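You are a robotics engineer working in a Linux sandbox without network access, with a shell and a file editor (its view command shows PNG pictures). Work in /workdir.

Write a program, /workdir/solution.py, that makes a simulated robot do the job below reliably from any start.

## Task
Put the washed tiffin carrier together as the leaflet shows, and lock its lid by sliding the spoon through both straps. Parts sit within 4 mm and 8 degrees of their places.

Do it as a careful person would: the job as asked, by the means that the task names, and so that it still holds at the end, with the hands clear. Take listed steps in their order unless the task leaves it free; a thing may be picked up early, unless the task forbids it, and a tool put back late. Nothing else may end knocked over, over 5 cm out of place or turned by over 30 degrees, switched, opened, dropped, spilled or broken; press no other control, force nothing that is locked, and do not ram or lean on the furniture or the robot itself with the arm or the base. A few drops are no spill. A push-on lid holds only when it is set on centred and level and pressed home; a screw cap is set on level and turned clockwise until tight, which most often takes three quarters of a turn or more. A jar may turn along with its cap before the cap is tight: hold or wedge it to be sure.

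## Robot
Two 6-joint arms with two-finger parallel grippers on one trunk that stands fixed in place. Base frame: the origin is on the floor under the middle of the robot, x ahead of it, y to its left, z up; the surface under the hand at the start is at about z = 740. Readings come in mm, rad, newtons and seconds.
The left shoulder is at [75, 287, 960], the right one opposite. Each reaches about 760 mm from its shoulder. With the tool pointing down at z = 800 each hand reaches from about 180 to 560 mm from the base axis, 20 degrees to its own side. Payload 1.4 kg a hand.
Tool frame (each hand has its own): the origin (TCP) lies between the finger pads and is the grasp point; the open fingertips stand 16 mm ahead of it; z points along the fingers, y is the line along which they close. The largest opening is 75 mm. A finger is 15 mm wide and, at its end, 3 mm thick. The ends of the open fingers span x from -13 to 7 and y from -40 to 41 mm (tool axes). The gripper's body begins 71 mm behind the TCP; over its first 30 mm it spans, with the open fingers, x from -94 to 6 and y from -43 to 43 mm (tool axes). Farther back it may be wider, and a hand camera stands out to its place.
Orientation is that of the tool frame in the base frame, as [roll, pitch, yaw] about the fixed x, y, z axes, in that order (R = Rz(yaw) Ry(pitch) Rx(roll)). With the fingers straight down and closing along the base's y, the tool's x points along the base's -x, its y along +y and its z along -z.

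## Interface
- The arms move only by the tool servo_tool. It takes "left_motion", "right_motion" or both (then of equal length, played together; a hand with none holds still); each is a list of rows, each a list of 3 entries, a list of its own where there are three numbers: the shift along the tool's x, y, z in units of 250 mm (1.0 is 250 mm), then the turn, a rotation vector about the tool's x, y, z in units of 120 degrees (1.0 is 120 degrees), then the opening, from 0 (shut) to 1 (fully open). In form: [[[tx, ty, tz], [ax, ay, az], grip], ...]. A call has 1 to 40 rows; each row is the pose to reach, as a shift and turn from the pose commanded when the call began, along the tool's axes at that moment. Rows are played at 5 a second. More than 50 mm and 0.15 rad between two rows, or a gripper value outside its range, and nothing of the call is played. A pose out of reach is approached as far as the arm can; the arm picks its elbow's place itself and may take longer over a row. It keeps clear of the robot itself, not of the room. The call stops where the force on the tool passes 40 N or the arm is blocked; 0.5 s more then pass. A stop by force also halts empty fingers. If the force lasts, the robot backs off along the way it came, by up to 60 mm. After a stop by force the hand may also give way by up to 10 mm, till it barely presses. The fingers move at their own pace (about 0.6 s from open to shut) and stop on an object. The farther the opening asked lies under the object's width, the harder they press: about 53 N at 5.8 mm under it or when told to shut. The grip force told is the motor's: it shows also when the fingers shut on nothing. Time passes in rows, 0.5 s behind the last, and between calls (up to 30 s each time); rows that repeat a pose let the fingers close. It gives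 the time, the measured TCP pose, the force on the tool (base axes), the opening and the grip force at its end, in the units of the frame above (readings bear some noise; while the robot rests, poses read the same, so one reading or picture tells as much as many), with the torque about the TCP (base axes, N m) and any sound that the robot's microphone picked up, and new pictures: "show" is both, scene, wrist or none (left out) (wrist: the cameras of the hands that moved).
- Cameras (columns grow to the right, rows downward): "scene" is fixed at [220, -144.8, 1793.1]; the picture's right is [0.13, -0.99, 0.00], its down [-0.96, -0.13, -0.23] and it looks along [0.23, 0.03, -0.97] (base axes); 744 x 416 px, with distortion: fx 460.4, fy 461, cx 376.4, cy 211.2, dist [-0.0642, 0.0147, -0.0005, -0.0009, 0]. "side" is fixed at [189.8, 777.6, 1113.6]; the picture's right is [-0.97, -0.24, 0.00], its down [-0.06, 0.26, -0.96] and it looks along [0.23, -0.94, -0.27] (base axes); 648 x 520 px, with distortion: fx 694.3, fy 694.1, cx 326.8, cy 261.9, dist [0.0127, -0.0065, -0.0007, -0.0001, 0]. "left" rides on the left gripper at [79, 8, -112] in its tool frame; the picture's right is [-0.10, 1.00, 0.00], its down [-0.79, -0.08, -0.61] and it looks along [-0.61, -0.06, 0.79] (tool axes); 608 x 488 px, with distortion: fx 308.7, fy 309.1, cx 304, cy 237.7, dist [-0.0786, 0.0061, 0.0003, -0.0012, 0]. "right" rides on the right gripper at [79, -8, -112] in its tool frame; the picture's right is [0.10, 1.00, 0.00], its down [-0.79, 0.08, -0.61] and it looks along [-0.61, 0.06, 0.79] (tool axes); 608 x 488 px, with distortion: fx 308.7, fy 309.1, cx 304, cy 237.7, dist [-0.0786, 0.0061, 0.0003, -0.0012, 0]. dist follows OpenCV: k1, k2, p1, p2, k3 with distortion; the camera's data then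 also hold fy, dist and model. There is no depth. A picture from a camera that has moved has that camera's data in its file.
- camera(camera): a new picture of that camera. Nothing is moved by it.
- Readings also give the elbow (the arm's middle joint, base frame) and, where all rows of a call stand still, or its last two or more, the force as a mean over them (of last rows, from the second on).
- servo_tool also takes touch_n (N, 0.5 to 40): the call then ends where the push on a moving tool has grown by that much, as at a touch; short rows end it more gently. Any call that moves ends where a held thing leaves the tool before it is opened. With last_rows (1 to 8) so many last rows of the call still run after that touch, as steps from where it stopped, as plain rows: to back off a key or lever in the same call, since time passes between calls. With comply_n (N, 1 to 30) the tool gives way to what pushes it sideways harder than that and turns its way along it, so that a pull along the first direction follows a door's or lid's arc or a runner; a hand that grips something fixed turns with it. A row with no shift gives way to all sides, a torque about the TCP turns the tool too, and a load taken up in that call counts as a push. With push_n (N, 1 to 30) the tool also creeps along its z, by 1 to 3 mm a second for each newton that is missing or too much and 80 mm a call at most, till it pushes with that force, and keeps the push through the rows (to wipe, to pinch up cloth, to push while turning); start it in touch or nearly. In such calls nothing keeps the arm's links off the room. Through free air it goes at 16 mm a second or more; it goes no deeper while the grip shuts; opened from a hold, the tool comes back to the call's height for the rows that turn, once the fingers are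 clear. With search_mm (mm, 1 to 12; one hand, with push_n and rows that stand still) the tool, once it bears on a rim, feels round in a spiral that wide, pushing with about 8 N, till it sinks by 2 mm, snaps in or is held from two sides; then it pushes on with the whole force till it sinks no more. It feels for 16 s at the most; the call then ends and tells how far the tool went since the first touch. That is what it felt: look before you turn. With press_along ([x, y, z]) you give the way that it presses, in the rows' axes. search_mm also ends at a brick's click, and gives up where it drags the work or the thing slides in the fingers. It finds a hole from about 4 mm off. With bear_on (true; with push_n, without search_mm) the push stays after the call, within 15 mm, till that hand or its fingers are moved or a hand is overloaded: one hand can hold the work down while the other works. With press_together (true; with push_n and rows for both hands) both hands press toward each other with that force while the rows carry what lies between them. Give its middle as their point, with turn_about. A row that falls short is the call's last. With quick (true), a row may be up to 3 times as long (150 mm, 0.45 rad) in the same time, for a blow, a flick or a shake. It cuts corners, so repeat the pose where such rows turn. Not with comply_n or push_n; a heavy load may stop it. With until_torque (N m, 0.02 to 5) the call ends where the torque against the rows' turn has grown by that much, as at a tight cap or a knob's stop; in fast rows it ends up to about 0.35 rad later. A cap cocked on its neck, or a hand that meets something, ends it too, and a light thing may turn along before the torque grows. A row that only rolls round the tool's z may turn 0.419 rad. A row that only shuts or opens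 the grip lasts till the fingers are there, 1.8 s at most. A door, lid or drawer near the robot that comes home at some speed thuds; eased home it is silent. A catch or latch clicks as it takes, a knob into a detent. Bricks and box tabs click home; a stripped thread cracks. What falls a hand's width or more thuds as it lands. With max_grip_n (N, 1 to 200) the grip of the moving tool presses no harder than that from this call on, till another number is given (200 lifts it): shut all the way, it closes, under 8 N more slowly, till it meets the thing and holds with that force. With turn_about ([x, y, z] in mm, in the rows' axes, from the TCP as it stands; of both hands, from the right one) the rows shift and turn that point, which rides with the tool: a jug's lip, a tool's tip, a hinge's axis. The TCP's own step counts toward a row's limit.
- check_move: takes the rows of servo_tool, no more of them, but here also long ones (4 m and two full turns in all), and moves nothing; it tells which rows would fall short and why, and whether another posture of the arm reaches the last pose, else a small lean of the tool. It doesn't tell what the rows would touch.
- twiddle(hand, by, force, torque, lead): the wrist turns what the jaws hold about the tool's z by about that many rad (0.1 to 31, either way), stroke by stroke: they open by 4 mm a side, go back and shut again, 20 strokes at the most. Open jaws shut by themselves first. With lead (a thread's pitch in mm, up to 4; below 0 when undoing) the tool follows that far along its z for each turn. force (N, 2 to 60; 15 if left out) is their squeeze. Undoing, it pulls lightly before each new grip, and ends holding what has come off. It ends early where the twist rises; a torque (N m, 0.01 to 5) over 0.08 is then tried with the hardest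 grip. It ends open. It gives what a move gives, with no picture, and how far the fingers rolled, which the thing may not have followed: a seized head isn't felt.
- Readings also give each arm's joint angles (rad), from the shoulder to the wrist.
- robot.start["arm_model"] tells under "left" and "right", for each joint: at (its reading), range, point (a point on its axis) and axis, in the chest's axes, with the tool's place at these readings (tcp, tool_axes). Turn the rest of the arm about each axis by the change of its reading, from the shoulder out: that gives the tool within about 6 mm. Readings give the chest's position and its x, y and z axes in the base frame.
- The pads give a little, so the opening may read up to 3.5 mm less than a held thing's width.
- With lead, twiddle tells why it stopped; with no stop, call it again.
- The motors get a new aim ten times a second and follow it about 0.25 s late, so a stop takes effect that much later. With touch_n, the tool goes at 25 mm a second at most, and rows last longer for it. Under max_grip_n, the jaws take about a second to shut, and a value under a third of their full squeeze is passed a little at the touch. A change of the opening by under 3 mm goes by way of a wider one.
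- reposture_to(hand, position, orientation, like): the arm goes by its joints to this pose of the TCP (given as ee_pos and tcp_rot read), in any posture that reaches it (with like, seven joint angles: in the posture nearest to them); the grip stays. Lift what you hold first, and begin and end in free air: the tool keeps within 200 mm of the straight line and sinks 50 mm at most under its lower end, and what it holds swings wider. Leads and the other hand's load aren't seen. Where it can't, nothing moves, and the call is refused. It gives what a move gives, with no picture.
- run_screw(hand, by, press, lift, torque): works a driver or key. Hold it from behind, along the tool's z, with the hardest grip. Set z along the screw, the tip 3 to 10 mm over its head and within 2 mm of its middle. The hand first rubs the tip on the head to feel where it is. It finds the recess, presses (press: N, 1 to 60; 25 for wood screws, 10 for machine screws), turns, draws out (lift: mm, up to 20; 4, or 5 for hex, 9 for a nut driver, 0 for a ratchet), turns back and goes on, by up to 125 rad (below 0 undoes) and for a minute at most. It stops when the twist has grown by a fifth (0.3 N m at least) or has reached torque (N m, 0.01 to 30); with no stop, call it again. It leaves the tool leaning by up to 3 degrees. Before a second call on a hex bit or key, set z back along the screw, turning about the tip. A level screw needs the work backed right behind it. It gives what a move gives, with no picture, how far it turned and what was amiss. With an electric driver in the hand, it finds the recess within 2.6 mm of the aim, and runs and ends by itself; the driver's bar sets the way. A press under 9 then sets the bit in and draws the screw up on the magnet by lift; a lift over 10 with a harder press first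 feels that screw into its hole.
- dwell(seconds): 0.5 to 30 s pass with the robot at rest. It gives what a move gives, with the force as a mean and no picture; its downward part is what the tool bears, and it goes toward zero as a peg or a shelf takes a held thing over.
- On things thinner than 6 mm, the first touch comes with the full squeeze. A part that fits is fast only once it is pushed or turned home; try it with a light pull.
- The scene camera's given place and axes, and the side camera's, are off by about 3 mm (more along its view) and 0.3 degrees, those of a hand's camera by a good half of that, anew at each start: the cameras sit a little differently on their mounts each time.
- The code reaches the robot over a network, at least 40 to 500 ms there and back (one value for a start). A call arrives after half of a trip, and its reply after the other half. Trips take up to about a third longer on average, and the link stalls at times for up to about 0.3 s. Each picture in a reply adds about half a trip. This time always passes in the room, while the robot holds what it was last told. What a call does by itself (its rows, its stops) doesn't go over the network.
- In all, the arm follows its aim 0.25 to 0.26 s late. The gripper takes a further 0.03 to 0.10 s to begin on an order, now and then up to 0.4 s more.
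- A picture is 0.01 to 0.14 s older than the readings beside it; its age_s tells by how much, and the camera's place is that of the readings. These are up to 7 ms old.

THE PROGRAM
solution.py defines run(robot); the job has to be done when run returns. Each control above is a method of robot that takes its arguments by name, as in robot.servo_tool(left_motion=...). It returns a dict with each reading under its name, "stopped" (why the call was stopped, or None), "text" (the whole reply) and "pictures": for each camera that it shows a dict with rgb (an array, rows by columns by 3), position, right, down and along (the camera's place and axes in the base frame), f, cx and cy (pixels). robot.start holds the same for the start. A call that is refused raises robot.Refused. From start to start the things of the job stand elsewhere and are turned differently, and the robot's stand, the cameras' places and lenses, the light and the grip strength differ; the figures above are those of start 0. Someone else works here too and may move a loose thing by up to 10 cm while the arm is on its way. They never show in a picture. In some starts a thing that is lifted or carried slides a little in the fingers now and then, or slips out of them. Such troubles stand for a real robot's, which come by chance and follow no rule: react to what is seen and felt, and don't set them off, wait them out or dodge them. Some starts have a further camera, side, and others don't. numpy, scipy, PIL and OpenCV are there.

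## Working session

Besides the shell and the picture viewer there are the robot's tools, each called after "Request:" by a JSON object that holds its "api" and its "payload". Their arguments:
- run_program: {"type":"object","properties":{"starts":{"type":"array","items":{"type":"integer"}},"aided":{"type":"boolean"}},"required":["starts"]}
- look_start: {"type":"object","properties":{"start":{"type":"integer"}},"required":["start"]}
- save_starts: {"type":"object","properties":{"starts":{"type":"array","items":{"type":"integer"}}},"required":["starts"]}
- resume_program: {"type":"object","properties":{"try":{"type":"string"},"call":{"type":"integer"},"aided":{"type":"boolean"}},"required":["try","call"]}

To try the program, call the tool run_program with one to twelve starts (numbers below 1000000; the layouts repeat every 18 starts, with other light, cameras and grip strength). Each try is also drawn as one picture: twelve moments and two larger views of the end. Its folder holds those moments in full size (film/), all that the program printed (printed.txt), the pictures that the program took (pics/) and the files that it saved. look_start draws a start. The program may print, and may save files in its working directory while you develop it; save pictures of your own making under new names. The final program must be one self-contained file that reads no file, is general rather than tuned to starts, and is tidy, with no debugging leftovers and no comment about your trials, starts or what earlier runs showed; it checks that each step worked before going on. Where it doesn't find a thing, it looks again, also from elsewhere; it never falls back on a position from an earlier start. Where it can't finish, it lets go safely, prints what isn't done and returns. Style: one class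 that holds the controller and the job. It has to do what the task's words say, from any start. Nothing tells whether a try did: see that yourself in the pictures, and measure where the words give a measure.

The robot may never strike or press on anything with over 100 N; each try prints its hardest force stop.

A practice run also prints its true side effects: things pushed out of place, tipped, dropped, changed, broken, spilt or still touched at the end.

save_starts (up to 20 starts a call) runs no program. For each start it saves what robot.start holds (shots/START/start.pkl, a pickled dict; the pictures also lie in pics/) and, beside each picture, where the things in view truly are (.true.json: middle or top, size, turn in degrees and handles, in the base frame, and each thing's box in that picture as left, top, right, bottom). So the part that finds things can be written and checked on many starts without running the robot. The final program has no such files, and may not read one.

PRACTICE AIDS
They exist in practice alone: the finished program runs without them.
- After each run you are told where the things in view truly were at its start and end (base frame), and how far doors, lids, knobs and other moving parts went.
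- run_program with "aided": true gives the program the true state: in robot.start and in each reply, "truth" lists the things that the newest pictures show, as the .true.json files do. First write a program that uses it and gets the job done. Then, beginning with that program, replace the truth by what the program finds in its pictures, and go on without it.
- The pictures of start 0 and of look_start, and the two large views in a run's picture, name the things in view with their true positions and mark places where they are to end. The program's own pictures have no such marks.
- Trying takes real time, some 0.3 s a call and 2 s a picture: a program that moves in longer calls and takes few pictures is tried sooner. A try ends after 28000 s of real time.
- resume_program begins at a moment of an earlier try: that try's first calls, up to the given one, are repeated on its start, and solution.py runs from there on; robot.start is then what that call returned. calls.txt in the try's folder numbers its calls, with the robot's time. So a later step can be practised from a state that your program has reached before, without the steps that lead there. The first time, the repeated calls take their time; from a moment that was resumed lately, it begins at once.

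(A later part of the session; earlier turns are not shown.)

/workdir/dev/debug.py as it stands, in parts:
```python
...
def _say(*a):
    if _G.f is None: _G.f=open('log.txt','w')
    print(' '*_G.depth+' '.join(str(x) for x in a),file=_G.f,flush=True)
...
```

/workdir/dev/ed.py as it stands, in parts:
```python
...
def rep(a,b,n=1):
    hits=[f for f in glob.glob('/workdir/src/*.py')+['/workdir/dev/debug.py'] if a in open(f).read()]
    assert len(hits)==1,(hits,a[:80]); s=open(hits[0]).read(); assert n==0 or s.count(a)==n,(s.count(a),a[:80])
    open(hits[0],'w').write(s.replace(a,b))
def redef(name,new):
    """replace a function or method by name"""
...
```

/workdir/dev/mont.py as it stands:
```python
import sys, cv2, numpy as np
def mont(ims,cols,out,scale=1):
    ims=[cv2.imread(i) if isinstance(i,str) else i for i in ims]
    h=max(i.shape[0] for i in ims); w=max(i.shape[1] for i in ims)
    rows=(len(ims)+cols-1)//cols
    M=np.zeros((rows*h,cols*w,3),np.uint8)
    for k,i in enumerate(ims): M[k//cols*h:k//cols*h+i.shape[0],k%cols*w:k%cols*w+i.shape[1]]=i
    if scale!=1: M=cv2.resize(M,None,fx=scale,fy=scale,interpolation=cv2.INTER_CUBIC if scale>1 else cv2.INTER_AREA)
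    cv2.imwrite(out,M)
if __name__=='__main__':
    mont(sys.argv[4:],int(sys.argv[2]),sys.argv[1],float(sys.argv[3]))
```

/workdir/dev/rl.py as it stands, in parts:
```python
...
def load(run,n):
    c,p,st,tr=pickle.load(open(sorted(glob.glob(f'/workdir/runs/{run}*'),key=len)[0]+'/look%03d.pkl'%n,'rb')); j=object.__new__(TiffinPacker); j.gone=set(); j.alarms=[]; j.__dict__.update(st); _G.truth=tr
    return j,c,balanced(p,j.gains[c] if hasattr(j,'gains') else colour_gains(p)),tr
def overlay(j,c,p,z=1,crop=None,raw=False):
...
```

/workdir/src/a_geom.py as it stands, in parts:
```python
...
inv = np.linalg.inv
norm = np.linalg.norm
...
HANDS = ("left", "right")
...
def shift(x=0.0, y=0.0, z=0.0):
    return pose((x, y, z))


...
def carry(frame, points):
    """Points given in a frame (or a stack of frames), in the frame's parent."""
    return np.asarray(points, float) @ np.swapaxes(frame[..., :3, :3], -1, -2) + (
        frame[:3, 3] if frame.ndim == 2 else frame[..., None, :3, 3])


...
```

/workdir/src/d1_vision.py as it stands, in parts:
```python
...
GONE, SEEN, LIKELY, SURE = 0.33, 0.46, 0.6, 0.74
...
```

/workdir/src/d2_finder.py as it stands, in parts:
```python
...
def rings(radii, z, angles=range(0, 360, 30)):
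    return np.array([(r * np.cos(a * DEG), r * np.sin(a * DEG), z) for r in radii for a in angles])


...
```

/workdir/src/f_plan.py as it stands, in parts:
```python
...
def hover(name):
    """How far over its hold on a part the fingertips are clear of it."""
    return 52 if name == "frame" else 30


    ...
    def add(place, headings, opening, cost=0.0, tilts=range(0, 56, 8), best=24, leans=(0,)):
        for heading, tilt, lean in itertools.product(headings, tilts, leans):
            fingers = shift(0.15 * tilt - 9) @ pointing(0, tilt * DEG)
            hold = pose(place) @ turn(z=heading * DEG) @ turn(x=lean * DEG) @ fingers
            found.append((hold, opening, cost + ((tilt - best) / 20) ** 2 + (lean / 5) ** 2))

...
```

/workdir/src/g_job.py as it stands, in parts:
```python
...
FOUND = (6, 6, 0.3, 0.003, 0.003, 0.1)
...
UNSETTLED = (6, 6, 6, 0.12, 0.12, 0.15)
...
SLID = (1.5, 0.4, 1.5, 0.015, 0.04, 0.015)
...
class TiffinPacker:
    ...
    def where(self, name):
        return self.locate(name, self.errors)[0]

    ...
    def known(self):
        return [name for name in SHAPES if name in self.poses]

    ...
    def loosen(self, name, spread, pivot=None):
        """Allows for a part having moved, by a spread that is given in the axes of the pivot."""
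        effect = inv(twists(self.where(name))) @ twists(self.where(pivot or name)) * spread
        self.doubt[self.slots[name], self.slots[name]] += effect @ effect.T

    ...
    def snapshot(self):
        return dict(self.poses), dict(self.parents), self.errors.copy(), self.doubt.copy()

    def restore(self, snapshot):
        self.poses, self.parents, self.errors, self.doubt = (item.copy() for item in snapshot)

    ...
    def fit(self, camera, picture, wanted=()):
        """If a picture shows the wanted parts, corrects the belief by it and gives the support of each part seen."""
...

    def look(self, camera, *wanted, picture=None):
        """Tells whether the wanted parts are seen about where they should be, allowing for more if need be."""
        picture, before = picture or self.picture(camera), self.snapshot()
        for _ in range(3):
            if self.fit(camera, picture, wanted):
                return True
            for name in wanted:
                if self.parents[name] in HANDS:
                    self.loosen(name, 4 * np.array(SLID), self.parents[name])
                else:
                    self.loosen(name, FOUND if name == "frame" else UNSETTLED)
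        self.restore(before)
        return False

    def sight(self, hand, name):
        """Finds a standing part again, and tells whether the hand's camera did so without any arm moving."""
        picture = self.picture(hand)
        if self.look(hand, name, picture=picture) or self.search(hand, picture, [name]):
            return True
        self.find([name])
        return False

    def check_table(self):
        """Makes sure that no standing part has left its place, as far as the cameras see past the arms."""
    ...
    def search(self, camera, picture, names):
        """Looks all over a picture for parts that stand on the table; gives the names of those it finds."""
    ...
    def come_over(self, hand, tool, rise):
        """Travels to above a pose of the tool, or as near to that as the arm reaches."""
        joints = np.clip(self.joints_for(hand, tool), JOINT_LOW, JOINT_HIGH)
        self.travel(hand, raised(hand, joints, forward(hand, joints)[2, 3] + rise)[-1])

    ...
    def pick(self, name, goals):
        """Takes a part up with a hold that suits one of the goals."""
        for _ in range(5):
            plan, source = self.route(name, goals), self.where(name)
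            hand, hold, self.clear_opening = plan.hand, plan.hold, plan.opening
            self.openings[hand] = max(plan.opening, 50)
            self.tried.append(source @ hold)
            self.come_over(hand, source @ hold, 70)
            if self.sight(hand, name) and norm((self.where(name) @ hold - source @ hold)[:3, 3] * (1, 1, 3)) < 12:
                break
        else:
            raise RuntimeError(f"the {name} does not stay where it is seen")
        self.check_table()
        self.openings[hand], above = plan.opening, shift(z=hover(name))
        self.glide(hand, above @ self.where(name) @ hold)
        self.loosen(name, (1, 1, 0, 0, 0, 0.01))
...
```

View /workdir/v/a.png

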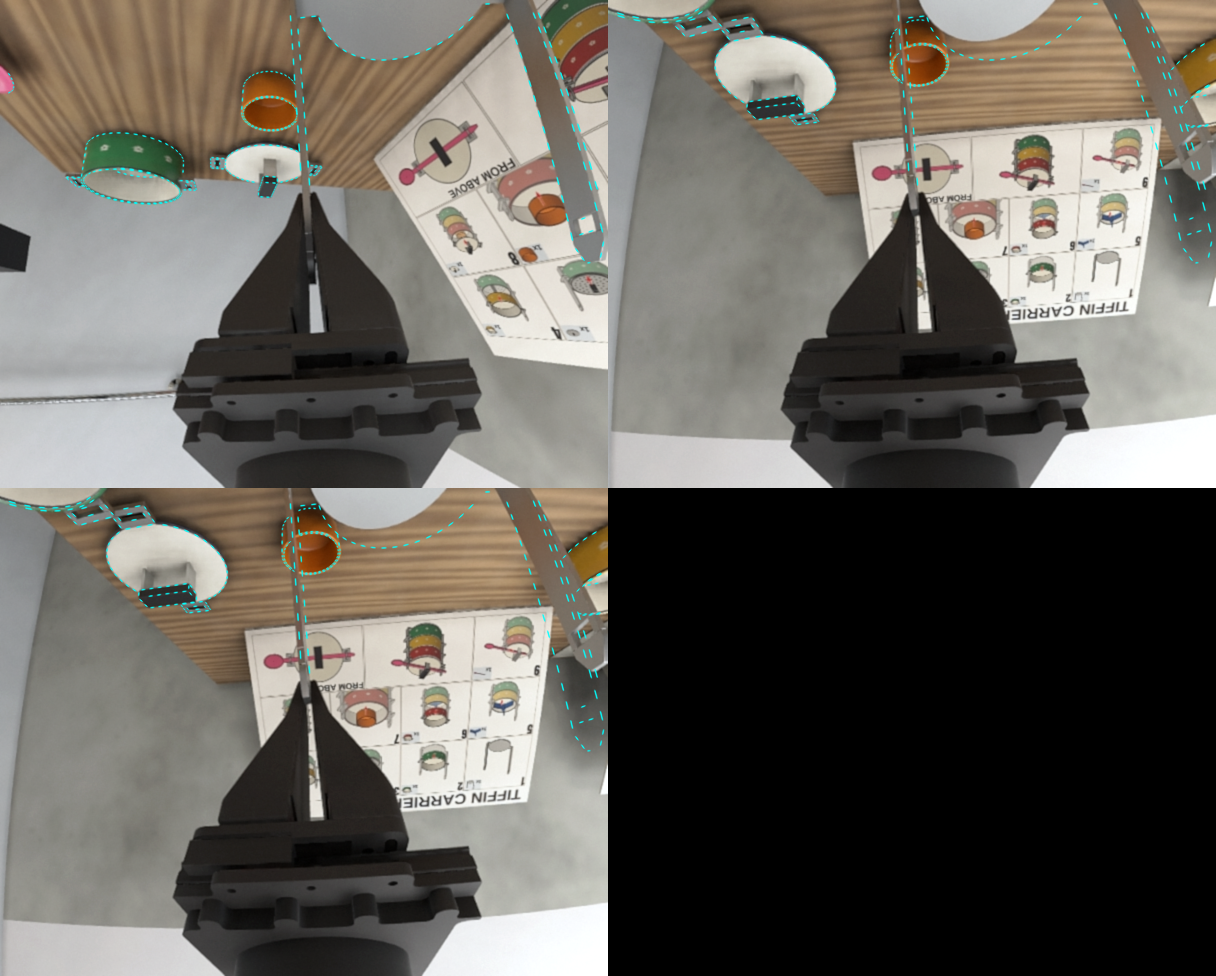

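```bash
cd /workdir && cat dev/debug.py | head -120; grep -n "frame" src/f_plan.py; sed -n '/^def grasps/,/^def [a-z]*(.*):$/p' src/f_plan.py
```

```text
# ======== development logging
import pickle as _pk, time as _tm, traceback as _tb
_TN={'tiffin frame':'frame','green tin':'green','yellow tin':'yellow','red tin':'red','rice rack':'rack','divider':'divider','sauce cup':'cup','tiffin lid':'lid','long spoon':'spoon'}
_G=SimpleNamespace(f=None,depth=0,pics=[],conf=[],truth={},calls=0,sends=[],last={})
def _say(*a):
    if _G.f is None: _G.f=open('log.txt','w')
    print(' '*_G.depth+' '.join(str(x) for x in a),file=_G.f,flush=True)
def _f(v,d=1): return '['+' '.join('%.*f'%(d,x) for x in np.ravel(v))+']'
def _p(T): return _f(T[:3,3])+_f(rotvec(T)/DEG)
def _arg(a):
    if isinstance(a,(str,int,float)): return a if not isinstance(a,float) else round(a,1)
    if isinstance(a,np.ndarray) and a.shape==(4,4): return _f(a[:3,3],0)
    if isinstance(a,list) and a and isinstance(a[0],str): return ','.join(a)
    return ''
def _wrap(n):
    f=getattr(TiffinPacker,n)
    def g(self,*a,**k):
        _say('>',n,*[_arg(x) for x in a],'c%d t%.0f'%(_G.calls,self.reading['t'])); _G.depth+=1
        try: return f(self,*a,**k)
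        except RuntimeError as e:
            if not hasattr(e,'said'): e.said=1; _say('!!',e)
            raise
        finally: _G.depth-=1
    setattr(TiffinPacker,n,g)
for _n in 'survey find search pick set_down thread lower slide install station_frame recover inspect'.split():
    if hasattr(TiffinPacker,_n): _wrap(_n)
_conf=support
def support(trust,*a):
    r=_conf(trust,*a); o=trust[a[0]>57]; _G.conf.append((len(trust),trust.mean() if len(trust) else 0,o.mean() if len(o) else 0,r>SEEN)); return r
def _tp(t):
    n=_TN[t['name']]; T=shift(t['centre'][0],t['centre'][1],t['centre'][2]-(SIZES[n].high[2]+SIZES[n].low[2])/2)@turn(z=t['yaw']*DEG)
    return T@shift(-11.7 if n=='divider' else -21 if n=='spoon' else 0)
_B=TiffinPacker
class TiffinPacker(_B):
    def picture(self,c):
        self.note(self.robot.dwell(seconds=0.5)); r=self.robot.camera(camera=c); _G.calls+=2; p=r['pictures'][c]; p['n']=len(_G.pics)
        _G.truth={_TN[t['name']]:t for t in r.get('truth') or [] if t['name'] in _TN}
        for n,t in _G.truth.items():
            o=_G.last.get(n); par=self.parents.get(n)
            if o and o[1] not in HANDS and par not in HANDS and (norm(np.array(o[0]['centre'])-t['centre'])>8 or abs(t['tilt']-o[0]['tilt'])>10): _say('JUMP',n,o[0]['centre'],o[0]['yaw'],'->',t['centre'],t['yaw'],t['tilt'])
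            _G.last[n]=(t,par)
        st={k:v for k,v in self.__dict__.items() if k!='robot' and not callable(v)}; st['reading']={k:v for k,v in self.reading.items() if k!='pictures'}
        _pk.dump((c,p,st,_G.truth),open('look%03d.pkl'%p['n'],'wb')); _G.pics.append(c)
        return balanced(p,self.gains[c])
    def fit(self,c,p,wanted=()):
        _G.conf=[]; r=_B.fit(self,c,p,wanted); names=self.known()
        s=' '.join('%s%s%d/%.0f/%.0f'%(n[:3],':' if ok else '?',k,100*m,100*o) for n,(k,m,o,ok) in zip(names,_G.conf[-len(names):]) if k>=10 and n not in self.done and (n in wanted or not ok or not wanted))
        _say('fit#%d'%p.get('n',-1),c,'OK' if r else 'FAIL',s)
        for n in wanted:
            if r and c!='scene' and self.parents[n] and (n!='lid' or 'lid' not in self.done):
                o=['  ',n]
                if self.parents[n] in HANDS: o+=['hold',_f(inv(self.poses[n])[:3,3]),'lean %.1f'%(lean_of(self.where(n))/DEG)]
                if n!='frame' and norm(self.in_frame(n)[:2,3])<(200 if n=='spoon' else 30):
                    o+=['rel',_p(shift(z=-SEATS[n])@self.in_frame(n)),'frame',_f(self.where('frame')[:3,3])]
                    if n in _G.truth and 'frame' in _G.truth:
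                        T=shift(z=-SEATS[n])@inv(_tp(_G.truth['frame']))@_tp(_G.truth[n])
                        if np.cos(_G.truth['frame']['yaw']*DEG-yaw_of(self.where('frame')))<0: T=turn(z=np.pi)@T
                        o+=['TRUE',_f(T[:3,3]),'yaw %.0f'%(wrap(yaw_of(T),2*np.pi/FOLDS[n])/DEG)]
                if n in _G.truth: o+=['tilt',_G.truth[n].get('tilt')]
                _say(*o)
        return r
    def send(self,h,c):
        try: _B.send(self,h,c)
        finally:
            r=self.reading
            if r['stopped'] and self.load(h): _say('STOP at',_p(self.where(self.load(h))))
            if 'out of reach' in r['text']: _say('REACH',[l[:220] for l in r['text'].split('\n') if 'out of reach' in l])
            _G.calls+=(len(c)+39)//40
            if r.get('sound') or r.get('sounds'): _say('SOUND',r.get('sound') or r.get('sounds'))
    def follow(self,h,way,learn=True):
        q0=self.joints[h].copy(); c0=self.commands[h].copy(); _B.follow(self,h,way,learn)
        _G.sends.append((h,len(way),learn and h not in self.jolted,self.load(h) and (self.load(h),self.poses[self.load(h)]),q0,c0,np.array(way[-1]),self.commands[h].copy(),self.joints[h].copy(),np.array(way)))
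    def settle(self,h,tool,spot,tol,tries=8):
        def m(): T=inv(spot)@self.where(h)@inv(tool)@spot; return _p(T)
        a=m(); n=len(_G.sends); _B.settle(self,h,tool,spot,tol,tries); n=len(_G.sends)-n
        _say('settle',a,*(['x%d'%n,m()] if n else []))
    def put(self,h,name,goal,tolerance=None,*a,**k):
        _B.put(self,h,name,goal,tolerance,*a,**k)
        if tolerance is None: _say('put',_p(inv(goal)@self.where(name)),'F',self.reading[h+'_force'])
    def grip(self,h,o):
        def tell(w):
            n=self.load(h)
            if o and n in ('cup','rack','divider') and norm(self.in_frame(n)[:2,3])<20:
                tr={_TN[t['name']]:t for t in self.robot.camera(camera=h).get('truth') or [] if t['name'] in _TN}
                if n in tr and 'frame' in tr: _say(w,n,'world est',_f((self.where(n)-self.where('frame'))[:3,3]-(0,0,SEATS[n])),'true',_f((_tp(tr[n])-_tp(tr['frame']))[:3,3]-(0,0,SEATS[n]),0),tr[n]['tilt'],'tin',tr[self.top()]['centre'],'toolx',_f(self.where(h)[:2,0]))
        _B.grip(self,h,o); _say('grip',h,o,'->',self.reading[h+'_grip_width'],self.reading[h+'_grasp_force'])
    def plan(self,name,source,goals):
        t=_tm.process_time(); r=_B.plan(self,name,source,goals)
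        if (source is None or np.allclose(source,self.where(name))) and not (source is not None and goals[0][0] is source): _say('plan',name,*(('%.1f'%r.cost,r.hand,_f(r.hold[:3,3],0),'tilt %.0f'%(180-lean_of(r.hold)/DEG),_f(r.goal[:3,3],0)) if r else [None]),'%.1fs'%(_tm.process_time()-t))
        return r
def run(robot):
    if 'RESUME' in globals():
        job=object.__new__(TiffinPacker); job.gone=set(); job.alarms=[]; job.__dict__.update(_pk.loads(RESUME)); job.robot=robot; job.survey=lambda:0; job.station_frame=lambda:1; job.done=[]; job.insist=lambda n,f=job.insist,d=[n for n in ORDER if job.parents[n]=="frame"]: n in d or f(n)
    else: job=TiffinPacker(robot)
    try: job.run()
    except Exception: _say(_tb.format_exc()); print(_tb.format_exc()[-200:])
    _say('END t',job.reading['t'],'cpu',round(_tm.process_time()),'pics',len(_G.pics),job.done); _pk.dump(_G.sends,open('sends.pkl','wb'))
5:SEATS = dict(zip(ORDER, (3.9, 10.9, 45.5, 52.5, 87.1, 94.9, 128.7, 140.2)))  # heights in the frame
10:CORES = dict(zip(("frame", *ORDER), (40, 45, 40, 45, 10, 45, 18, 45, 0)))  # no other part stands within this radius
28:WEIGHTS = dict(zip(("frame", *ORDER), (2.7, 1.1, 0.5, 1.1, 0.2, 1.1, 0.1, 0.9, 0.2)))  # N
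37:    return 52 if name == "frame" else 30
53:    elif name == "frame":
def grasps(name):
    """The ways to hold a part: the tool's pose on it, the opening to come with, and how much each is disliked."""
    found = []

    def add(place, headings, opening, cost=0.0, tilts=range(0, 56, 8), best=24, leans=(0,)):
        for heading, tilt, lean in itertools.product(headings, tilts, leans):
            fingers = shift(0.15 * tilt - 9) @ pointing(0, tilt * DEG)
            hold = pose(place) @ turn(z=heading * DEG) @ turn(x=lean * DEG) @ fingers
            found.append((hold, opening, cost + ((tilt - best) / 20) ** 2 + (lean / 5) ** 2))

    if name in TINS:
        for side, off in itertools.product((90, 270), range(-60, 61, 10)):
            add(rings([53.8], 41, [side + off])[0], (side + off - 90, side + off + 90), 24, (off / 30) ** 2)
    elif name == "frame":
        for x in (-63.5, 63.5):
            add((x, 0, 135), (-90, 90), 36)
            add((x, 0, 130), (0, 180), 44, 1.5, range(0, 40, 8), 16)
    elif name == "rack":
        add((0, 0, 28), range(0, 360, 15), 34)
    elif name == "divider":
        for arm in (0, 120, 240):
            add(rings([27], 26, [arm])[0], (arm,), 20, best=16)
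            add(rings([33], 26, [arm])[0], (arm + 180,), 20, 2, best=16)
    elif name == "cup":
        add((0, 0, 26), range(0, 360, 15), 63, best=18)
        for side in range(0, 360, 20):
            add(rings([24], 25, [side])[0], (side - 90, side + 90), 20, 3)
    elif name == "lid":
        add((0, 0, 39), (-90, 90), 40)
        add((0, 0, 39), (0, 180), 68, 0.7)
    else:
        for opening, cost in ((52, 0), (46, 0.7), (41, 2)):
            add((101, 0, 7), (180,), opening, cost, (12, 21, 30, 36), 30, range(-12, 13, 4))
        add((103, 0, 15), (0, 180), 48, 5, (12, 21, 30), 30)
        for x in (15, 55):
            add((x, 0, 15), (0, 180), 24, 6, (0, 10, 20), 10)
    return SimpleNamespace(**dict(zip(("holds", "openings", "costs"), map(np.array, zip(*found)))))


def beyond(values, low, high):
```

```bash
cd /workdir && cat > /tmp/a.py <<'E'
import sys; sys.argv=['x']
exec(open('/workdir/dev/rl.py').read())
for n in (12,13,14,15):
    j,c,p,tr=load('033_start37',n)
    H=j.where('left'); t=tr.get('frame')
    print(n,c,'hand',H[:3,3],'truth',t and (t['centre'],t['yaw'],t['tilt']), 'in tool', t and carry(inv(H),np.array(t['centre'],float)), 'down in tool',H[2,:3]*-1)
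E
python3 /tmp/a.py; grep -h -A3 "frame hold" runs/03[0-3]*/log.txt | grep "frame hold\|plan frame" | head -70; sed -n 1,40p src/f_plan.py
```

```text
12 left hand [528.36  46.59 924.62] truth ([596.0, 61.0, 820.0], -161.0, 0) in tool [60.39 68.94 85.6 ] down in tool [0.64 0.   0.77]
13 left hand [530.13  48.22 898.49] truth ([595.0, 63.0, 841.0], -161.0, 1) in tool [29.89 66.94 48.54] down in tool [0.63 0.02 0.77]
14 left hand [443.68 -64.64 932.63] truth ([450.0, -7.0, 844.0], -88.0, 7) in tool [51.62 58.52 71.62] down in tool [0.64 0.01 0.77]
15 left hand [443.6  -64.42 932.44] truth ([450.0, -6.0, 844.0], -88.0, 7) in tool [51.43 59.3  71.51] down in tool [0.64 0.01 0.77]
      frame hold [-67.5 -1.0 132.2] lean 0.2 tilt 0
  plan frame 0.0 left [-67 -1 132] tilt 24 [456 -40 740] 0.0s
      frame hold [-67.8 -1.0 131.7] lean 0.4 tilt 1
      frame hold [-62.4 1.3 134.9] lean 1.3 tilt 1
  plan frame 0.0 left [-62 1 135] tilt 40 [448 0 740] 0.0s
      frame hold [-62.2 0.9 135.0] lean 0.4 tilt 1
      frame hold [-62.6 -3.7 136.0] lean 0.8 tilt 1
  plan frame 0.0 right [-63 -4 136] tilt 32 [424 -20 740] 0.0s
      frame hold [-62.5 -3.6 136.2] lean 0.6 tilt 1
      frame hold [-63.3 4.0 135.4] lean 0.7 tilt 1
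  plan frame 0.4 left [-63 4 135] tilt 32 [460 0 740] 0.0s
      frame hold [-63.2 3.6 135.0] lean 0.9 tilt 1
      frame hold [-62.6 5.9 135.1] lean 1.6 tilt 1
  plan frame 0.0 right [-63 6 135] tilt 24 [420 -28 740] 0.0s
      frame hold [-62.6 5.9 135.4] lean 0.6 tilt 0
      frame hold [-65.1 2.8 136.1] lean 1.1 tilt 1
  plan frame 0.0 right [-65 3 136] tilt 32 [424 -20 740] 0.0s
      frame hold [-65.2 1.2 139.2] lean 0.4 tilt 0
      frame hold [-65.2 -3.6 133.6] lean 0.8 tilt 1
  plan frame 0.0 right [-65 -4 134] tilt 32 [460 -20 740] 0.0s
      frame hold [-65.3 -3.8 133.6] lean 0.5 tilt 1
      frame hold [64.4 2.4 137.4] lean 0.7 tilt 1
  plan frame 0.0 right [64 2 137] tilt 40 [424 24 740] 0.0s
      frame hold [64.7 2.1 141.3] lean 2.9 tilt 3
      frame hold [-62.6 5.5 134.1] lean 1.4 tilt 1
  plan frame 0.0 right [-63 6 134] tilt 24 [424 -20 740] 0.0s
      frame hold [-62.6 5.5 134.3] lean 0.9 tilt 1
      frame hold [63.0 -3.0 136.8] lean 1.1 tilt 1
  plan frame 0.0 right [63 -3 137] tilt 32 [424 -20 740] 0.0s
      frame hold [63.0 -2.9 136.8] lean 0.8 tilt 1
      frame hold [-64.0 5.7 135.3] lean 1.2 tilt 1
  plan frame 0.0 right [-64 6 135] tilt 24 [424 0 740] 0.0s
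      frame hold [-63.9 5.7 135.4] lean 0.8 tilt 1
      frame hold [-61.6 5.4 135.9] lean 0.8 tilt 1
  plan frame 0.3 left [-62 5 136] tilt 31 [424 -20 740] 0.0s
      frame hold [-61.3 5.0 135.7] lean 0.8 tilt 1
      frame hold [-68.8 0.3 130.7] lean 0.7 tilt 1
  plan frame 0.0 left [-69 0 131] tilt 24 [452 -36 740] 0.0s
      frame hold [-69.4 0.2 130.0] lean 4.7 tilt 5
      frame hold [-64.5 4.1 134.9] lean 1.8 tilt 2
  plan frame 0.0 right [-64 4 135] tilt 32 [424 -20 740] 0.0s
      frame hold [-64.4 4.0 135.0] lean 1.1 tilt 1
      frame hold [-62.7 4.4 137.1] lean 0.6 tilt 0
  plan frame 0.0 right [-63 4 137] tilt 24 [424 -28 740] 0.0s
      frame hold [-62.7 4.3 137.6] lean 0.4 tilt 0
      frame hold [-62.3 2.1 136.0] lean 1.3 tilt 1
  plan frame 0.0 left [-62 2 136] tilt 40 [424 -20 740] 0.0s
      frame hold [-62.1 1.9 136.1] lean 0.4 tilt 1
      frame hold [-63.4 -6.3 134.8] lean 0.2 tilt 0
  plan frame 0.0 right [-63 -6 135] tilt 23 [424 -20 740] 0.0s
      frame hold [-63.5 -6.3 134.9] lean 0.3 tilt 1
      frame hold [-64.7 2.5 134.7] lean 1.3 tilt 1
  plan frame 0.0 left [-65 3 135] tilt 40 [444 4 740] 0.0s
    frame hold [-63.5 15.3 133.5] lean 9.8 tilt 7
      frame hold [-66.5 -3.0 135.9] lean 1.3 tilt 1
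  plan frame 0.0 left [-67 -3 136] tilt 32 [476 -16 740] 0.0s
      frame hold [-66.7 -3.3 136.0] lean 1.6 tilt 2
# ---------------------------------------------------------------- grasps and room

TINS, INSERTS = ("green", "yellow", "red"), ("rack", "divider", "cup")
ORDER = ("green", "rack", "yellow", "divider", "red", "cup", "lid", "spoon")
SEATS = dict(zip(ORDER, (3.9, 10.9, 45.5, 52.5, 87.1, 94.9, 128.7, 140.2)))  # heights in the frame
STRAP_TOP, STRAP_OUTSIDE, STRAP_INSIDE = 161.0, 65.0, 62.1
EAR_UNDERSIDE = {"green": 35.7, "yellow": 35.7, "red": 35.7, "lid": 6.4}
SPOON_TIP, SLOT_PLAY, REST_HEIGHT = 81.5, 1.9, 16.0
SPOON_START = SPOON_TIP + STRAP_OUTSIDE + 22
CORES = dict(zip(("frame", *ORDER), (40, 45, 40, 45, 10, 45, 18, 45, 0)))  # no other part stands within this radius


def outline(shape):
    """Points on a shape's edges, some 6 mm apart."""
    points = shape.edges.reshape(-1, 3)
    return points[np.unique((points // 6).astype(int), axis=0, return_index=True)[1]]


OUTLINES = {name: outline(shape) for name, shape in SHAPES.items()}
SIZES = {name: SimpleNamespace(low=points.min(0), high=points.max(0), radius=norm(points[:, :2], axis=1).max())
         for name, points in OUTLINES.items()}
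SPOON_REST = outline(mesh([box(-42, 79, -14, 14, -16, 3, WOOD)]))
HAND_BULK = np.array(list(itertools.product((-105, -55, 0, 55, 105), (-55, 0, 55), (-220, -160, -100)))
                     + list(itertools.product((-60, 0), (-55, 0, 55), (-50, 10))))
FINGERTIPS = np.array(list(itertools.product((-2, 6), (-20, 20), [16])))
TRUNK = np.array([(x, y, z) for x, z in ((60, 860), (105, 860), (150, 860), (150, 833)) for y in range(-460, 461, 12)]
                 + [ROOT[hand] + point for hand in HANDS for z in range(-80, 21, 25) for point in rings([48], z)])
WEIGHTS = dict(zip(("frame", *ORDER), (2.7, 1.1, 0.5, 1.1, 0.2, 1.1, 0.1, 0.9, 0.2)))  # N


def on_table(name, x, y, yaw):
    return shift(x, y, TABLE) @ turn(z=yaw) @ (shift(z=1.4) @ turn(y=-0.016) if name == "spoon" else np.eye(4))


def hover(name):
    """How far over its hold on a part the fingertips are clear of it."""
    return 52 if name == "frame" else 30


def grasps(name):
```

```bash
cd /workdir && grep -n "SEEN\|SURE\|LIKELY\|GONE" src/d*.py; sed -n '/^def support/,/^def /p' src/d1_vision.py; cat > /tmp/b.py <<'E'
import re,glob,collections,numpy as np
D=collections.defaultdict(list)
for f in glob.glob('/workdir/runs/0[23]*/log.txt'):
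    if int(f.split('/')[3][:3])<27: continue
    L=open(f).read().split('\n')
    for a,b in zip(L,L[1:]):
        m=re.match(r'\s*(\w+) hold',b)
        if m and 'fit#' in a:
            k=re.search(m[1][:3]+r':(\d+)/(\d+)/(\d+)',a)
            if k: D[m[1]].append((int(k[2]),f.split('/')[3],a.split()[0]))
for n,v in D.items():
    print(n,len(v),np.percentile([x[0] for x in v],[0,5,25,50,75]),sorted(v)[:5])
E
python3 /tmp/b.py; grep -h "FAIL" runs/02[7-9]*/log.txt runs/03*/log.txt | grep -v scene | head -40
```

```text
src/d1_vision.py:5:GONE, SEEN, LIKELY, SURE = 0.33, 0.46, 0.6, 0.74
def support(trust, radius, stands_free):
    """The share of a part's edges that were met; its ears, straps, knob or bowl have to be met as well."""
    bands = [(radius > 57, 0.11), (radius > 85, 0.2), ((radius < 30) & stands_free, 0.2)]
    shares = [trust[band].mean() + grace for band, grace in bands if band.sum() >= 6]
    return min([trust.mean(), *shares]) if len(trust) >= 10 else 0


rack 98 [76.   78.   82.25 85.   86.  ] [(76, '033_start35', 'fit#7'), (77, '032_start27', 'fit#7'), (78, '029_start20', 'fit#32'), (78, '033_start28', 'fit#7'), (78, '033_start35', 'fit#12')]
frame 64 [49.   72.15 78.   80.   81.  ] [(49, '033_start37', 'fit#15'), (65, '027_start2', 'fit#11'), (65, '029_start20', 'fit#14'), (72, '033_start21', 'fit#13'), (73, '033_start38', 'fit#16')]
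green 156 [67. 70. 72. 73. 75.] [(67, '033_start33', 'fit#20'), (68, '027_start14', 'fit#24'), (68, '027_start14', 'fit#25'), (69, '027_start14', 'fit#20'), (69, '027_start14', 'fit#21')]
yellow 136 [69. 73. 75. 77. 78.] [(69, '033_start35', 'fit#46'), (70, '033_start35', 'fit#48'), (71, '033_start35', 'fit#47'), (72, '033_start21', 'fit#39'), (72, '033_start35', 'fit#44')]
divider 92 [77. 79. 81. 82. 83.] [(77, '027_start2', 'fit#6'), (78, '029_start1', 'fit#6'), (78, '029_start20', 'fit#7'), (79, '027_start1', 'fit#43'), (79, '027_start13', 'fit#51')]
red 134 [68.   70.   73.25 74.5  76.  ] [(68, '032_start26', 'fit#58'), (69, '029_start1', 'fit#63'), (69, '029_start1', 'fit#65'), (69, '029_start1', 'fit#66'), (69, '032_start26', 'fit#59')]
cup 77 [50. 59. 71. 77. 82.] [(50, '027_start3', 'fit#70'), (51, '027_start16', 'fit#56'), (58, '027_start17', 'fit#61'), (59, '027_start15', 'fit#65'), (59, '027_start3', 'fit#78')]
lid 144 [79. 81. 84. 85. 86.] [(79, '027_start2', 'fit#78'), (79, '030_start13', 'fit#95'), (80, '027_start2', 'fit#79'), (80, '032_start27', 'fit#79'), (80, '032_start29', 'fit#77')]
spoon 392 [47. 60. 67. 72. 77.] [(47, '029_start20', 'fit#94'), (50, '029_start20', 'fit#98'), (51, '033_start35', 'fit#101'), (52, '033_start25', 'fit#85'), (55, '033_start31', 'fit#106')]
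   fit#1 left FAIL fra?127/14/16
   fit#1 left FAIL fra?122/16/15
   fit#1 left FAIL fra?141/30/35
   fit#1 left FAIL fra?16/25/16
   fit#1 left FAIL fra?127/14/16
   fit#1 left FAIL fra?122/16/15
   fit#1 left FAIL fra?141/30/35
   fit#1 left FAIL fra?16/25/16
   fit#1 left FAIL fra?19/33/19
   fit#1 left FAIL fra?130/13/13
   fit#1 left FAIL fra?27/30/42
   fit#1 left FAIL 
   fit#1 left FAIL fra?19/33/19
   fit#1 left FAIL fra?130/13/13
   fit#1 left FAIL fra?27/30/42
   fit#1 left FAIL 
   fit#15 left FAIL fra?139/14/16
   fit#15 left FAIL fra?138/21/25
   fit#15 left FAIL fra?143/19/23
    fit#15 left FAIL fra?121/33/33
    fit#15 left FAIL fra?145/29/32
    fit#15 left FAIL fra?178/40/46
    fit#15 left FAIL fra?76/37/40
    fit#15 left FAIL fra?121/33/33
    fit#15 left FAIL fra?145/29/32
    fit#15 left FAIL fra?178/40/46
    fit#15 left FAIL fra?76/37/40
   fit#12 right FAIL fra?107/35/40
   fit#12 right FAIL fra?85/33/37
   fit#12 right FAIL fra?92/34/38
    fit#12 right FAIL fra?120/10/8
    fit#12 right FAIL fra?122/11/9
    fit#12 right FAIL fra?120/11/8
 fit#50 left FAIL 
 fit#50 left FAIL 
 fit#50 left FAIL 
  fit#73 right FAIL lid?68/15/16
   fit#78 right FAIL fra?29/65/18 lid:69/79/80
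  fit#11 right FAIL fra?26/64/23 gre?109/32/42
   fit#12 right FAIL fra?105/12/13
```

```bash
cd /workdir && cat dev/ed.py; grep -l "fra?107/35/40" runs/*/log.txt; cat > /tmp/c.py <<'E'
# slides in fingers, by truth
import sys; sys.argv=['x']
exec(open('/workdir/dev/rl.py').read())
for d in sorted(glob.glob('/workdir/runs/0[23]*')):
    r=d.split('/')[-1]
    if int(r[:3])<27: continue
    last={}
    for f in sorted(glob.glob(d+'/look*.pkl')):
        c,p,st,tr=pickle.load(open(f,'rb')); j=object.__new__(TiffinPacker); j.__dict__.update(st)
        for n in j.known():
            h=j.parents[n]
            if h in HANDS and n in tr:
                v=carry(inv(j.where(h)),np.array(tr[n]['centre'],float))
                if n in last and norm(v-last[n])>8: print(r,f[-7:-4],n,round(norm(v-last[n]),1),j.where(h)[:3,:3]@(v-last[n]),tr[n]['tilt'])
                last[n]=v
            elif h not in HANDS: last.pop(n,0)
E
timeout 550 python3 /tmp/c.py
```

```text
import glob
def rep(a,b,n=1):
    hits=[f for f in glob.glob('/workdir/src/*.py')+['/workdir/dev/debug.py'] if a in open(f).read()]
    assert len(hits)==1,(hits,a[:80]); s=open(hits[0]).read(); assert n==0 or s.count(a)==n,(s.count(a),a[:80])
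    open(hits[0],'w').write(s.replace(a,b))
def redef(name,new):
    """replace a function or method by name"""
    import re
    for f in glob.glob('/workdir/src/*.py'):
        s=open(f).read(); m=re.search(r'^( *)def %s\(.*\n(?:(?:\1 .*)?\n)*'%name,s,re.M)
        if m:
            open(f,'w').write(s[:m.start()]+(new.strip('\n')+('\n\n' if m.group(1) and not s[m.end():].startswith('def ') else '\n\n\n') if new else '')+s[m.end():]); return
    assert 0,name
runs/027_start14/log.txt
027_start1 019 green 8.5 [ 7.06 -4.51  1.43] 0
027_start14 021 green 11.5 [-2.59 10.72 -3.41] 1
027_start14 074 lid 10.3 [-1.53 10.12 -1.48] 1
027_start2 016 green 9.0 [ 2.07 -8.51 -2.14] 2
027_start23 011 green 17.7 [  1.13   6.14 -16.58] 3
027_start23 043 red 9.8 [-2.29  1.24 -9.46] 1
029_start20 021 green 11.7 [-11.62   0.92   0.16] 2
029_start20 050 divider 13.9 [-13.91   0.04   0.2 ] 0
029_start20 058 red 15.2 [ -2.97 -14.7   -2.63] 0
029_start20 067 cup 10.6 [-9.16  5.3  -1.1 ] 1
029_start20 075 lid 8.9 [-1.64 -8.39 -2.42] 1
030_start19 082 lid 9.3 [-1.64  8.44 -3.44] 0
032_start22 007 frame 13.1 [9.65 8.86 0.01] 1
032_start22 014 green 11.2 [-0.69  9.91 -5.07] 1
032_start22 050 red 9.7 [-7.96  5.61  0.07] 0
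032_start24 066 cup 9.0 [-8.87  1.66 -0.24] 1
032_start27 021 green 10.9 [ 9.5  -5.24 -0.45] 0
032_start27 061 red 14.1 [14.13  0.74 -0.16] 0
032_start29 014 frame 8.5 [ 5.35  4.84 -4.58] 3
033_start32 021 green 9.3 [-1.4   9.21 -0.19] 1
033_start33 021 green 13.4 [11.74 -6.09 -1.93] 1
033_start33 031 rack 9.1 [ 0.21  9.03 -0.74] 0
033_start33 074 lid 8.5 [ 8.38 -1.04 -0.57] 0
033_start34 074 lid 8.2 [ 1.58 -6.83 -4.16] 2
033_start35 026 green 8.1 [ 7.18 -3.81 -0.06] 0
033_start37 014 frame 32.8 [ -2.    -8.72 -31.55] 7
```

```bash
cd /workdir && grep -n -B12 -A8 "fra?107/35/40" runs/027_start14/log.txt | cut -c1-200; cat > /tmp/e.py <<'E'
exec(open('/workdir/dev/ed.py').read())
redef('look','''
    def look(self, camera, *wanted, picture=None):
        """Tells whether the wanted parts are seen about where they should be, or else pushed or slid down."""
        picture, before = picture or self.picture(camera), self.snapshot()
        held = [name for name in wanted if self.parents[name] in HANDS]
        best, outcome = 0, before
        for slack, slid in [(0, 0), (1, 0), (1.5, 0)] + [(1, 10), (1, 20), (1, 30), (1, 40)] * bool(held):
            for name in wanted:
                if name in held:
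                    self.poses[name] = shift(*-slid * self.where(self.parents[name])[2, :3]) @ self.poses[name]
                    self.loosen(name, 4 * slack * np.array(SLID), self.parents[name])
                else:
                    self.loosen(name, slack * np.array(FOUND if name == "frame" else UNSETTLED))
            seen = self.fit(camera, picture, wanted)
            share = min(seen.get(name, 0) for name in held or wanted)
            if share > best + 0.08:
                best, outcome = share, self.snapshot()
            if best > (LIKELY if held else 0):
                break
            self.restore(before)
        self.restore(outcome)
        return best > 0
''')
rep('return 52 if name == "frame" else 30','return 75 if name == "frame" else 30')
rep('''        for x in (-63.5, 63.5):
            add((x, 0, 135), (-90, 90), 36)
            add((x, 0, 130), (0, 180), 44, 1.5, range(0, 40, 8), 16)
''','''        for side in (0, 180):
            strap = rings([63.5], 107, [side])[0]
            add(strap, (-90, 90), 36)
            add(strap, (side + 180,), 44, 1.5, range(8, 40, 8), 16)
            add(strap, (side,), 44, 1.5, (8, 16), 16)
''')
rep('self.come_over(hand, source @ hold, 70)','self.come_over(hand, source @ hold, max(70, hover(name) + 20))')
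E
python3 /tmp/e.py; cat > /tmp/a.py <<'E'
import sys,time; sys.argv=['x']
exec(open('/workdir/dev/rl.py').read())
for r,n,w in (('033_start37',14,'frame'),('033_start37',15,'frame'),('027_start23',11,'green'),('027_start23',43,'red'),('029_start20',94,'spoon'),('029_start20',98,'spoon'),('033_start35',101,'spoon'),('033_start25',85,'spoon'),('033_start31',106,'spoon'),('027_start3',70,'cup')):
    j,c,p,tr=load(r,n); _say('--',r,n); t=time.time()
    _say(j.look(c,w,picture=p),inv(j.poses[w])[:3,3],round(time.time()-t,1))
E
python3 /tmp/a.py; cut -c1-150 /tmp/off/log.txt
```

```text
38-   settle [2.1 -0.2 0.2][-0.1 0.2 -0.1]
39-   settle [1.1 0.1 0.4][0.0 0.2 -0.1]
40-   grip right 0 -> 2.7 59.8
41-   fit#10 right OK fra:120/74/71
42-      frame hold [-63.8 5.4 133.8] lean 2.1 tilt 2
43-  plan frame 0.0 right [-64 5 134] tilt 32 [424 -20 740] 0.0s
44-  > set_down frame  c44 t100
45-   fit#11 right OK fra:120/76/74
46-      frame hold [-63.7 5.1 133.8] lean 1.1 tilt 1
47-   settle [-1.8 2.6 -3.7][0.6 0.4 -0.1] x5 [-0.4 0.2 -1.3][0.2 -0.0 -0.3]
48-   put [-0.3 -0.5 2.1][-0.1 -0.0 -0.1] F [-0.6, -2.0, -0.5]
49-   grip right 36 -> 35.6 0.0
50:   fit#12 right FAIL fra?107/35/40
51-   fit#12 right FAIL fra?85/33/37
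52-   fit#12 right FAIL fra?92/34/38
53-   > search right  frame c58 t129
54:    fit#12 right OK fra?107/35/40 rac:43/87/0 yel:119/60/56 div:45/84/0 cup:51/78/0 lid:82/80/76
55-    fit#12 right OK fra:143/72/68
56-    fit#12 right FAIL fra?120/10/8
57-    fit#12 right FAIL fra?122/11/9
58-    fit#12 right FAIL fra?120/11/8
59-    fit#12 right OK fra:143/72/68
60- > station_frame c58 t129
61-  > pick frame  c58 t129
62-   plan frame 0.0 right [-64 5 135] tilt 24 [424 -20 740] 0.0s
-- 033_start37 14
fit#14 left FAIL fra?84/40/37
fit#14 left FAIL fra?81/43/40
fit#14 left FAIL fra?85/45/39 yel?47/26/1
fit#14 left OK fra:140/59/57 yel?47/26/1
   frame hold [-63.7 5.3 158.5] lean 1.4 tilt 7
fit#14 left OK fra:86/75/73
   frame hold [-65.1 -5.8 163.7] lean 6.8 tilt 7
True [-65.08  -5.82 163.74] 1.8
-- 033_start37 15
fit#15 left FAIL fra?83/41/38
fit#15 left OK fra:106/49/48 yel?45/26/2
   frame hold [-63.5 15.3 133.5] lean 9.8 tilt 7
fit#15 left FAIL fra?87/45/41 yel?49/26/20
fit#15 left OK fra:71/67/63
   frame hold [-64.8 -10.7 157.6] lean 6.2 tilt 7
True [-64.79 -10.69 157.6 ] 1.4
-- 027_start23 11
fit#11 right FAIL fra?26/64/23 gre?109/32/42
fit#11 right OK gre:115/72/82
   green hold [12.1 -54.0 51.3] lean 3.3 rel [-3.3 -2.9 161.0][-2.8 1.6 2.4] frame [446.2 -3.0 740.1] TRUE [-3.0 -2.0 160.6] yaw 3 tilt 3
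True [ 12.11 -54.01  51.26] 0.7
-- 027_start23 43
fit#43 left OK red:111/73/83
   red hold [-13.7 -51.2 46.2] lean 0.9 rel [-0.5 -3.4 91.1][-0.4 0.8 -0.9] frame [445.8 -3.0 740.0] TRUE [1.0 -4.0 91.4] yaw -1 tilt 1
True [-13.75 -51.17  46.24] 0.2
-- 029_start20 94
fit#94 left OK spo:47/47/59
   spoon hold [104.8 -0.2 6.4] lean 0.6 rel [31.9 0.1 1.1][-0.6 -0.4 0.0] frame [482.0 -4.6 740.0] TRUE [32.0 -0.4 1.5] yaw 1 tilt 3
fit#94 left OK spo:47/47/62
   spoon hold [105.2 -0.3 6.5] lean 1.5 rel [31.6 0.4 1.0][-1.5 -0.5 -0.2] frame [482.0 -4.5 740.0] TRUE [32.0 -0.4 1.5] yaw 1 tilt 3
fit#94 left OK spo:40/47/51
   spoon hold [105.8 -0.7 8.1] lean 8.0 rel [31.0 1.4 -0.9][-8.0 -0.5 -1.1] frame [482.0 -4.5 740.0] TRUE [32.0 -0.4 1.5] yaw 1 tilt 3
fit#94 left OK spo:47/48/62
   spoon hold [105.1 -0.1 6.5] lean 1.2 rel [31.7 0.2 1.0][-1.2 -0.4 -0.1] frame [482.0 -4.5 740.0] TRUE [32.0 -0.4 1.5] yaw 1 tilt 3
fit#94 left FAIL spo?43/44/51
fit#94 left FAIL spo?44/13/11
fit#94 left FAIL spo?46/15/14
True [104.79  -0.23   6.42] 2.2
-- 029_start20 98
fit#98 left OK spo:44/50/53
   spoon hold [104.9 -0.3 7.2] lean 0.5 rel [-0.8 -0.3 0.4][-0.6 -0.1 0.2] frame [482.3 -4.4 739.9] TRUE [-1.0 -0.4 0.5] yaw 1 tilt 2
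fit#98 left OK spo:44/50/54
   spoon hold [104.6 -0.3 7.3] lean 1.4 rel [-0.5 -1.2 0.5][-1.5 0.0 0.6] frame [482.3 -4.4 739.9] TRUE [-1.0 -0.4 0.5] yaw 1 tilt 2
fit#98 left OK spo:44/50/54
   spoon hold [104.7 -0.3 7.3] lean 1.8 rel [-0.6 -1.2 0.6][-1.9 0.0 0.6] frame [482.3 -4.4 739.9] TRUE [-1.0 -0.4 0.5] yaw 1 tilt 2
fit#98 left OK spo:43/50/54
   spoon hold [104.8 0.0 7.1] lean 1.0 rel [-0.7 -1.1 0.6][-1.1 -0.1 0.4] frame [482.3 -4.4 739.9] TRUE [-1.0 -0.4 0.5] yaw 1 tilt 2
fit#98 left FAIL spo?38/30/30
fit#98 left FAIL spo?40/23/23
fit#98 left FAIL spo?38/23/23
True [104.93  -0.29   7.16] 2.6
-- 033_start35 101
fit#101 left OK spo:45/51/55
   spoon hold [106.4 0.1 6.5] lean 0.2 rel [-0.7 0.2 1.4][-0.3 0.0 -0.3] frame [425.2 -20.7 740.0] TRUE [-0.9 0.1 1.5] yaw -1 tilt 2
fit#101 left OK spo:46/50/57
   spoon hold [104.3 0.4 6.2] lean 0.6 rel [1.4 -3.6 2.4][0.4 0.4 1.6] frame [425.2 -20.7 740.0] TRUE [-0.9 0.1 1.5] yaw -1 tilt 2
fit#101 left OK spo:46/51/56
   spoon hold [103.2 0.5 6.1] lean 1.7 rel [2.5 -5.1 2.9][1.5 0.7 2.5] frame [425.2 -20.7 740.0] TRUE [-0.9 0.1 1.5] yaw -1 tilt 2
fit#101 left FAIL spo?37/32/34
fit#101 left FAIL spo?40/35/37
fit#101 left FAIL spo?46/30/29
fit#101 left FAIL spo?35/19/19
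True [106.39   0.1    6.46] 2.2
-- 033_start25 85
fit#85 left OK spo:45/52/52
   spoon hold [105.0 0.5 7.7] lean 1.1 rel [10.8 0.4 2.0][1.0 -0.7 -0.4] frame [422.5 -0.0 740.0] TRUE [12.0 -0.2 2.5] yaw -1 tilt 2
fit#85 left OK spo:42/60/61
   spoon hold [102.1 0.6 7.8] lean 1.0 rel [13.7 -0.4 2.3][0.9 -0.5 -0.0] frame [422.4 0.0 740.0] TRUE [12.0 -0.2 2.5] yaw -1 tilt 2
True [102.06   0.61   7.84] 0.7
-- 033_start31 106
fit#106 right OK spo:31/55/48
   spoon hold [104.9 0.0 6.6] lean 0.2 rel [-0.0 0.7 1.8][0.1 0.2 -0.0] frame [451.6 -37.5 740.0] TRUE [-0.1 1.5 2.5] yaw 0 tilt 2
fit#106 right OK spo:30/57/50
   spoon hold [105.2 -0.1 6.7] lean 0.5 rel [-0.3 0.7 1.6][-0.5 0.2 -0.0] frame [451.6 -37.5 740.0] TRUE [-0.1 1.5 2.5] yaw 0 tilt 2
fit#106 right OK spo:31/59/52
   spoon hold [105.4 -0.1 7.0] lean 0.3 rel [-0.5 0.9 1.7][0.1 0.4 -0.0] frame [451.6 -37.5 740.0] TRUE [-0.1 1.5 2.5] yaw 0 tilt 2
fit#106 right OK spo:28/58/50
   spoon hold [108.6 -0.1 8.6] lean 2.3 rel [-3.9 1.0 3.9][-0.6 2.3 -0.2] frame [451.6 -37.4 740.0] TRUE [-0.1 1.5 2.5] yaw 0 tilt 2
fit#106 right FAIL spo?24/13/13
fit#106 right FAIL spo?21/19/19
fit#106 right FAIL spo?29/16/16
True [104.92   0.04   6.59] 3.2
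-- 027_start3 70
fit#70 right OK cup:59/74/0
   cup hold [3.2 -1.9 26.9] lean 1.1 rel [-3.0 -1.3 80.6][-0.3 1.0 0.3] frame [424.6 -21.2 740.1] TRUE [-3.0 -0.9 80.5] yaw 2 tilt 1
True [ 3.23 -1.93 26.91] 0.3
```

```bash
cd /workdir && cat > /tmp/a.py <<'E'
import sys,time; sys.argv=['x']
exec(open('/workdir/dev/rl.py').read())
ims=[]
for r,n in (('029_start20',94),('033_start35',101),('033_start25',85),('033_start31',106)):
    j,c,p,tr=load(r,n); j.fit(c,p)
    ims.append(overlay(j,c,p,3,(180,20,440,260)))
mont(ims,2,'/workdir/v/a.png')
E
python3 /tmp/a.py
```

```text
(no output)
```

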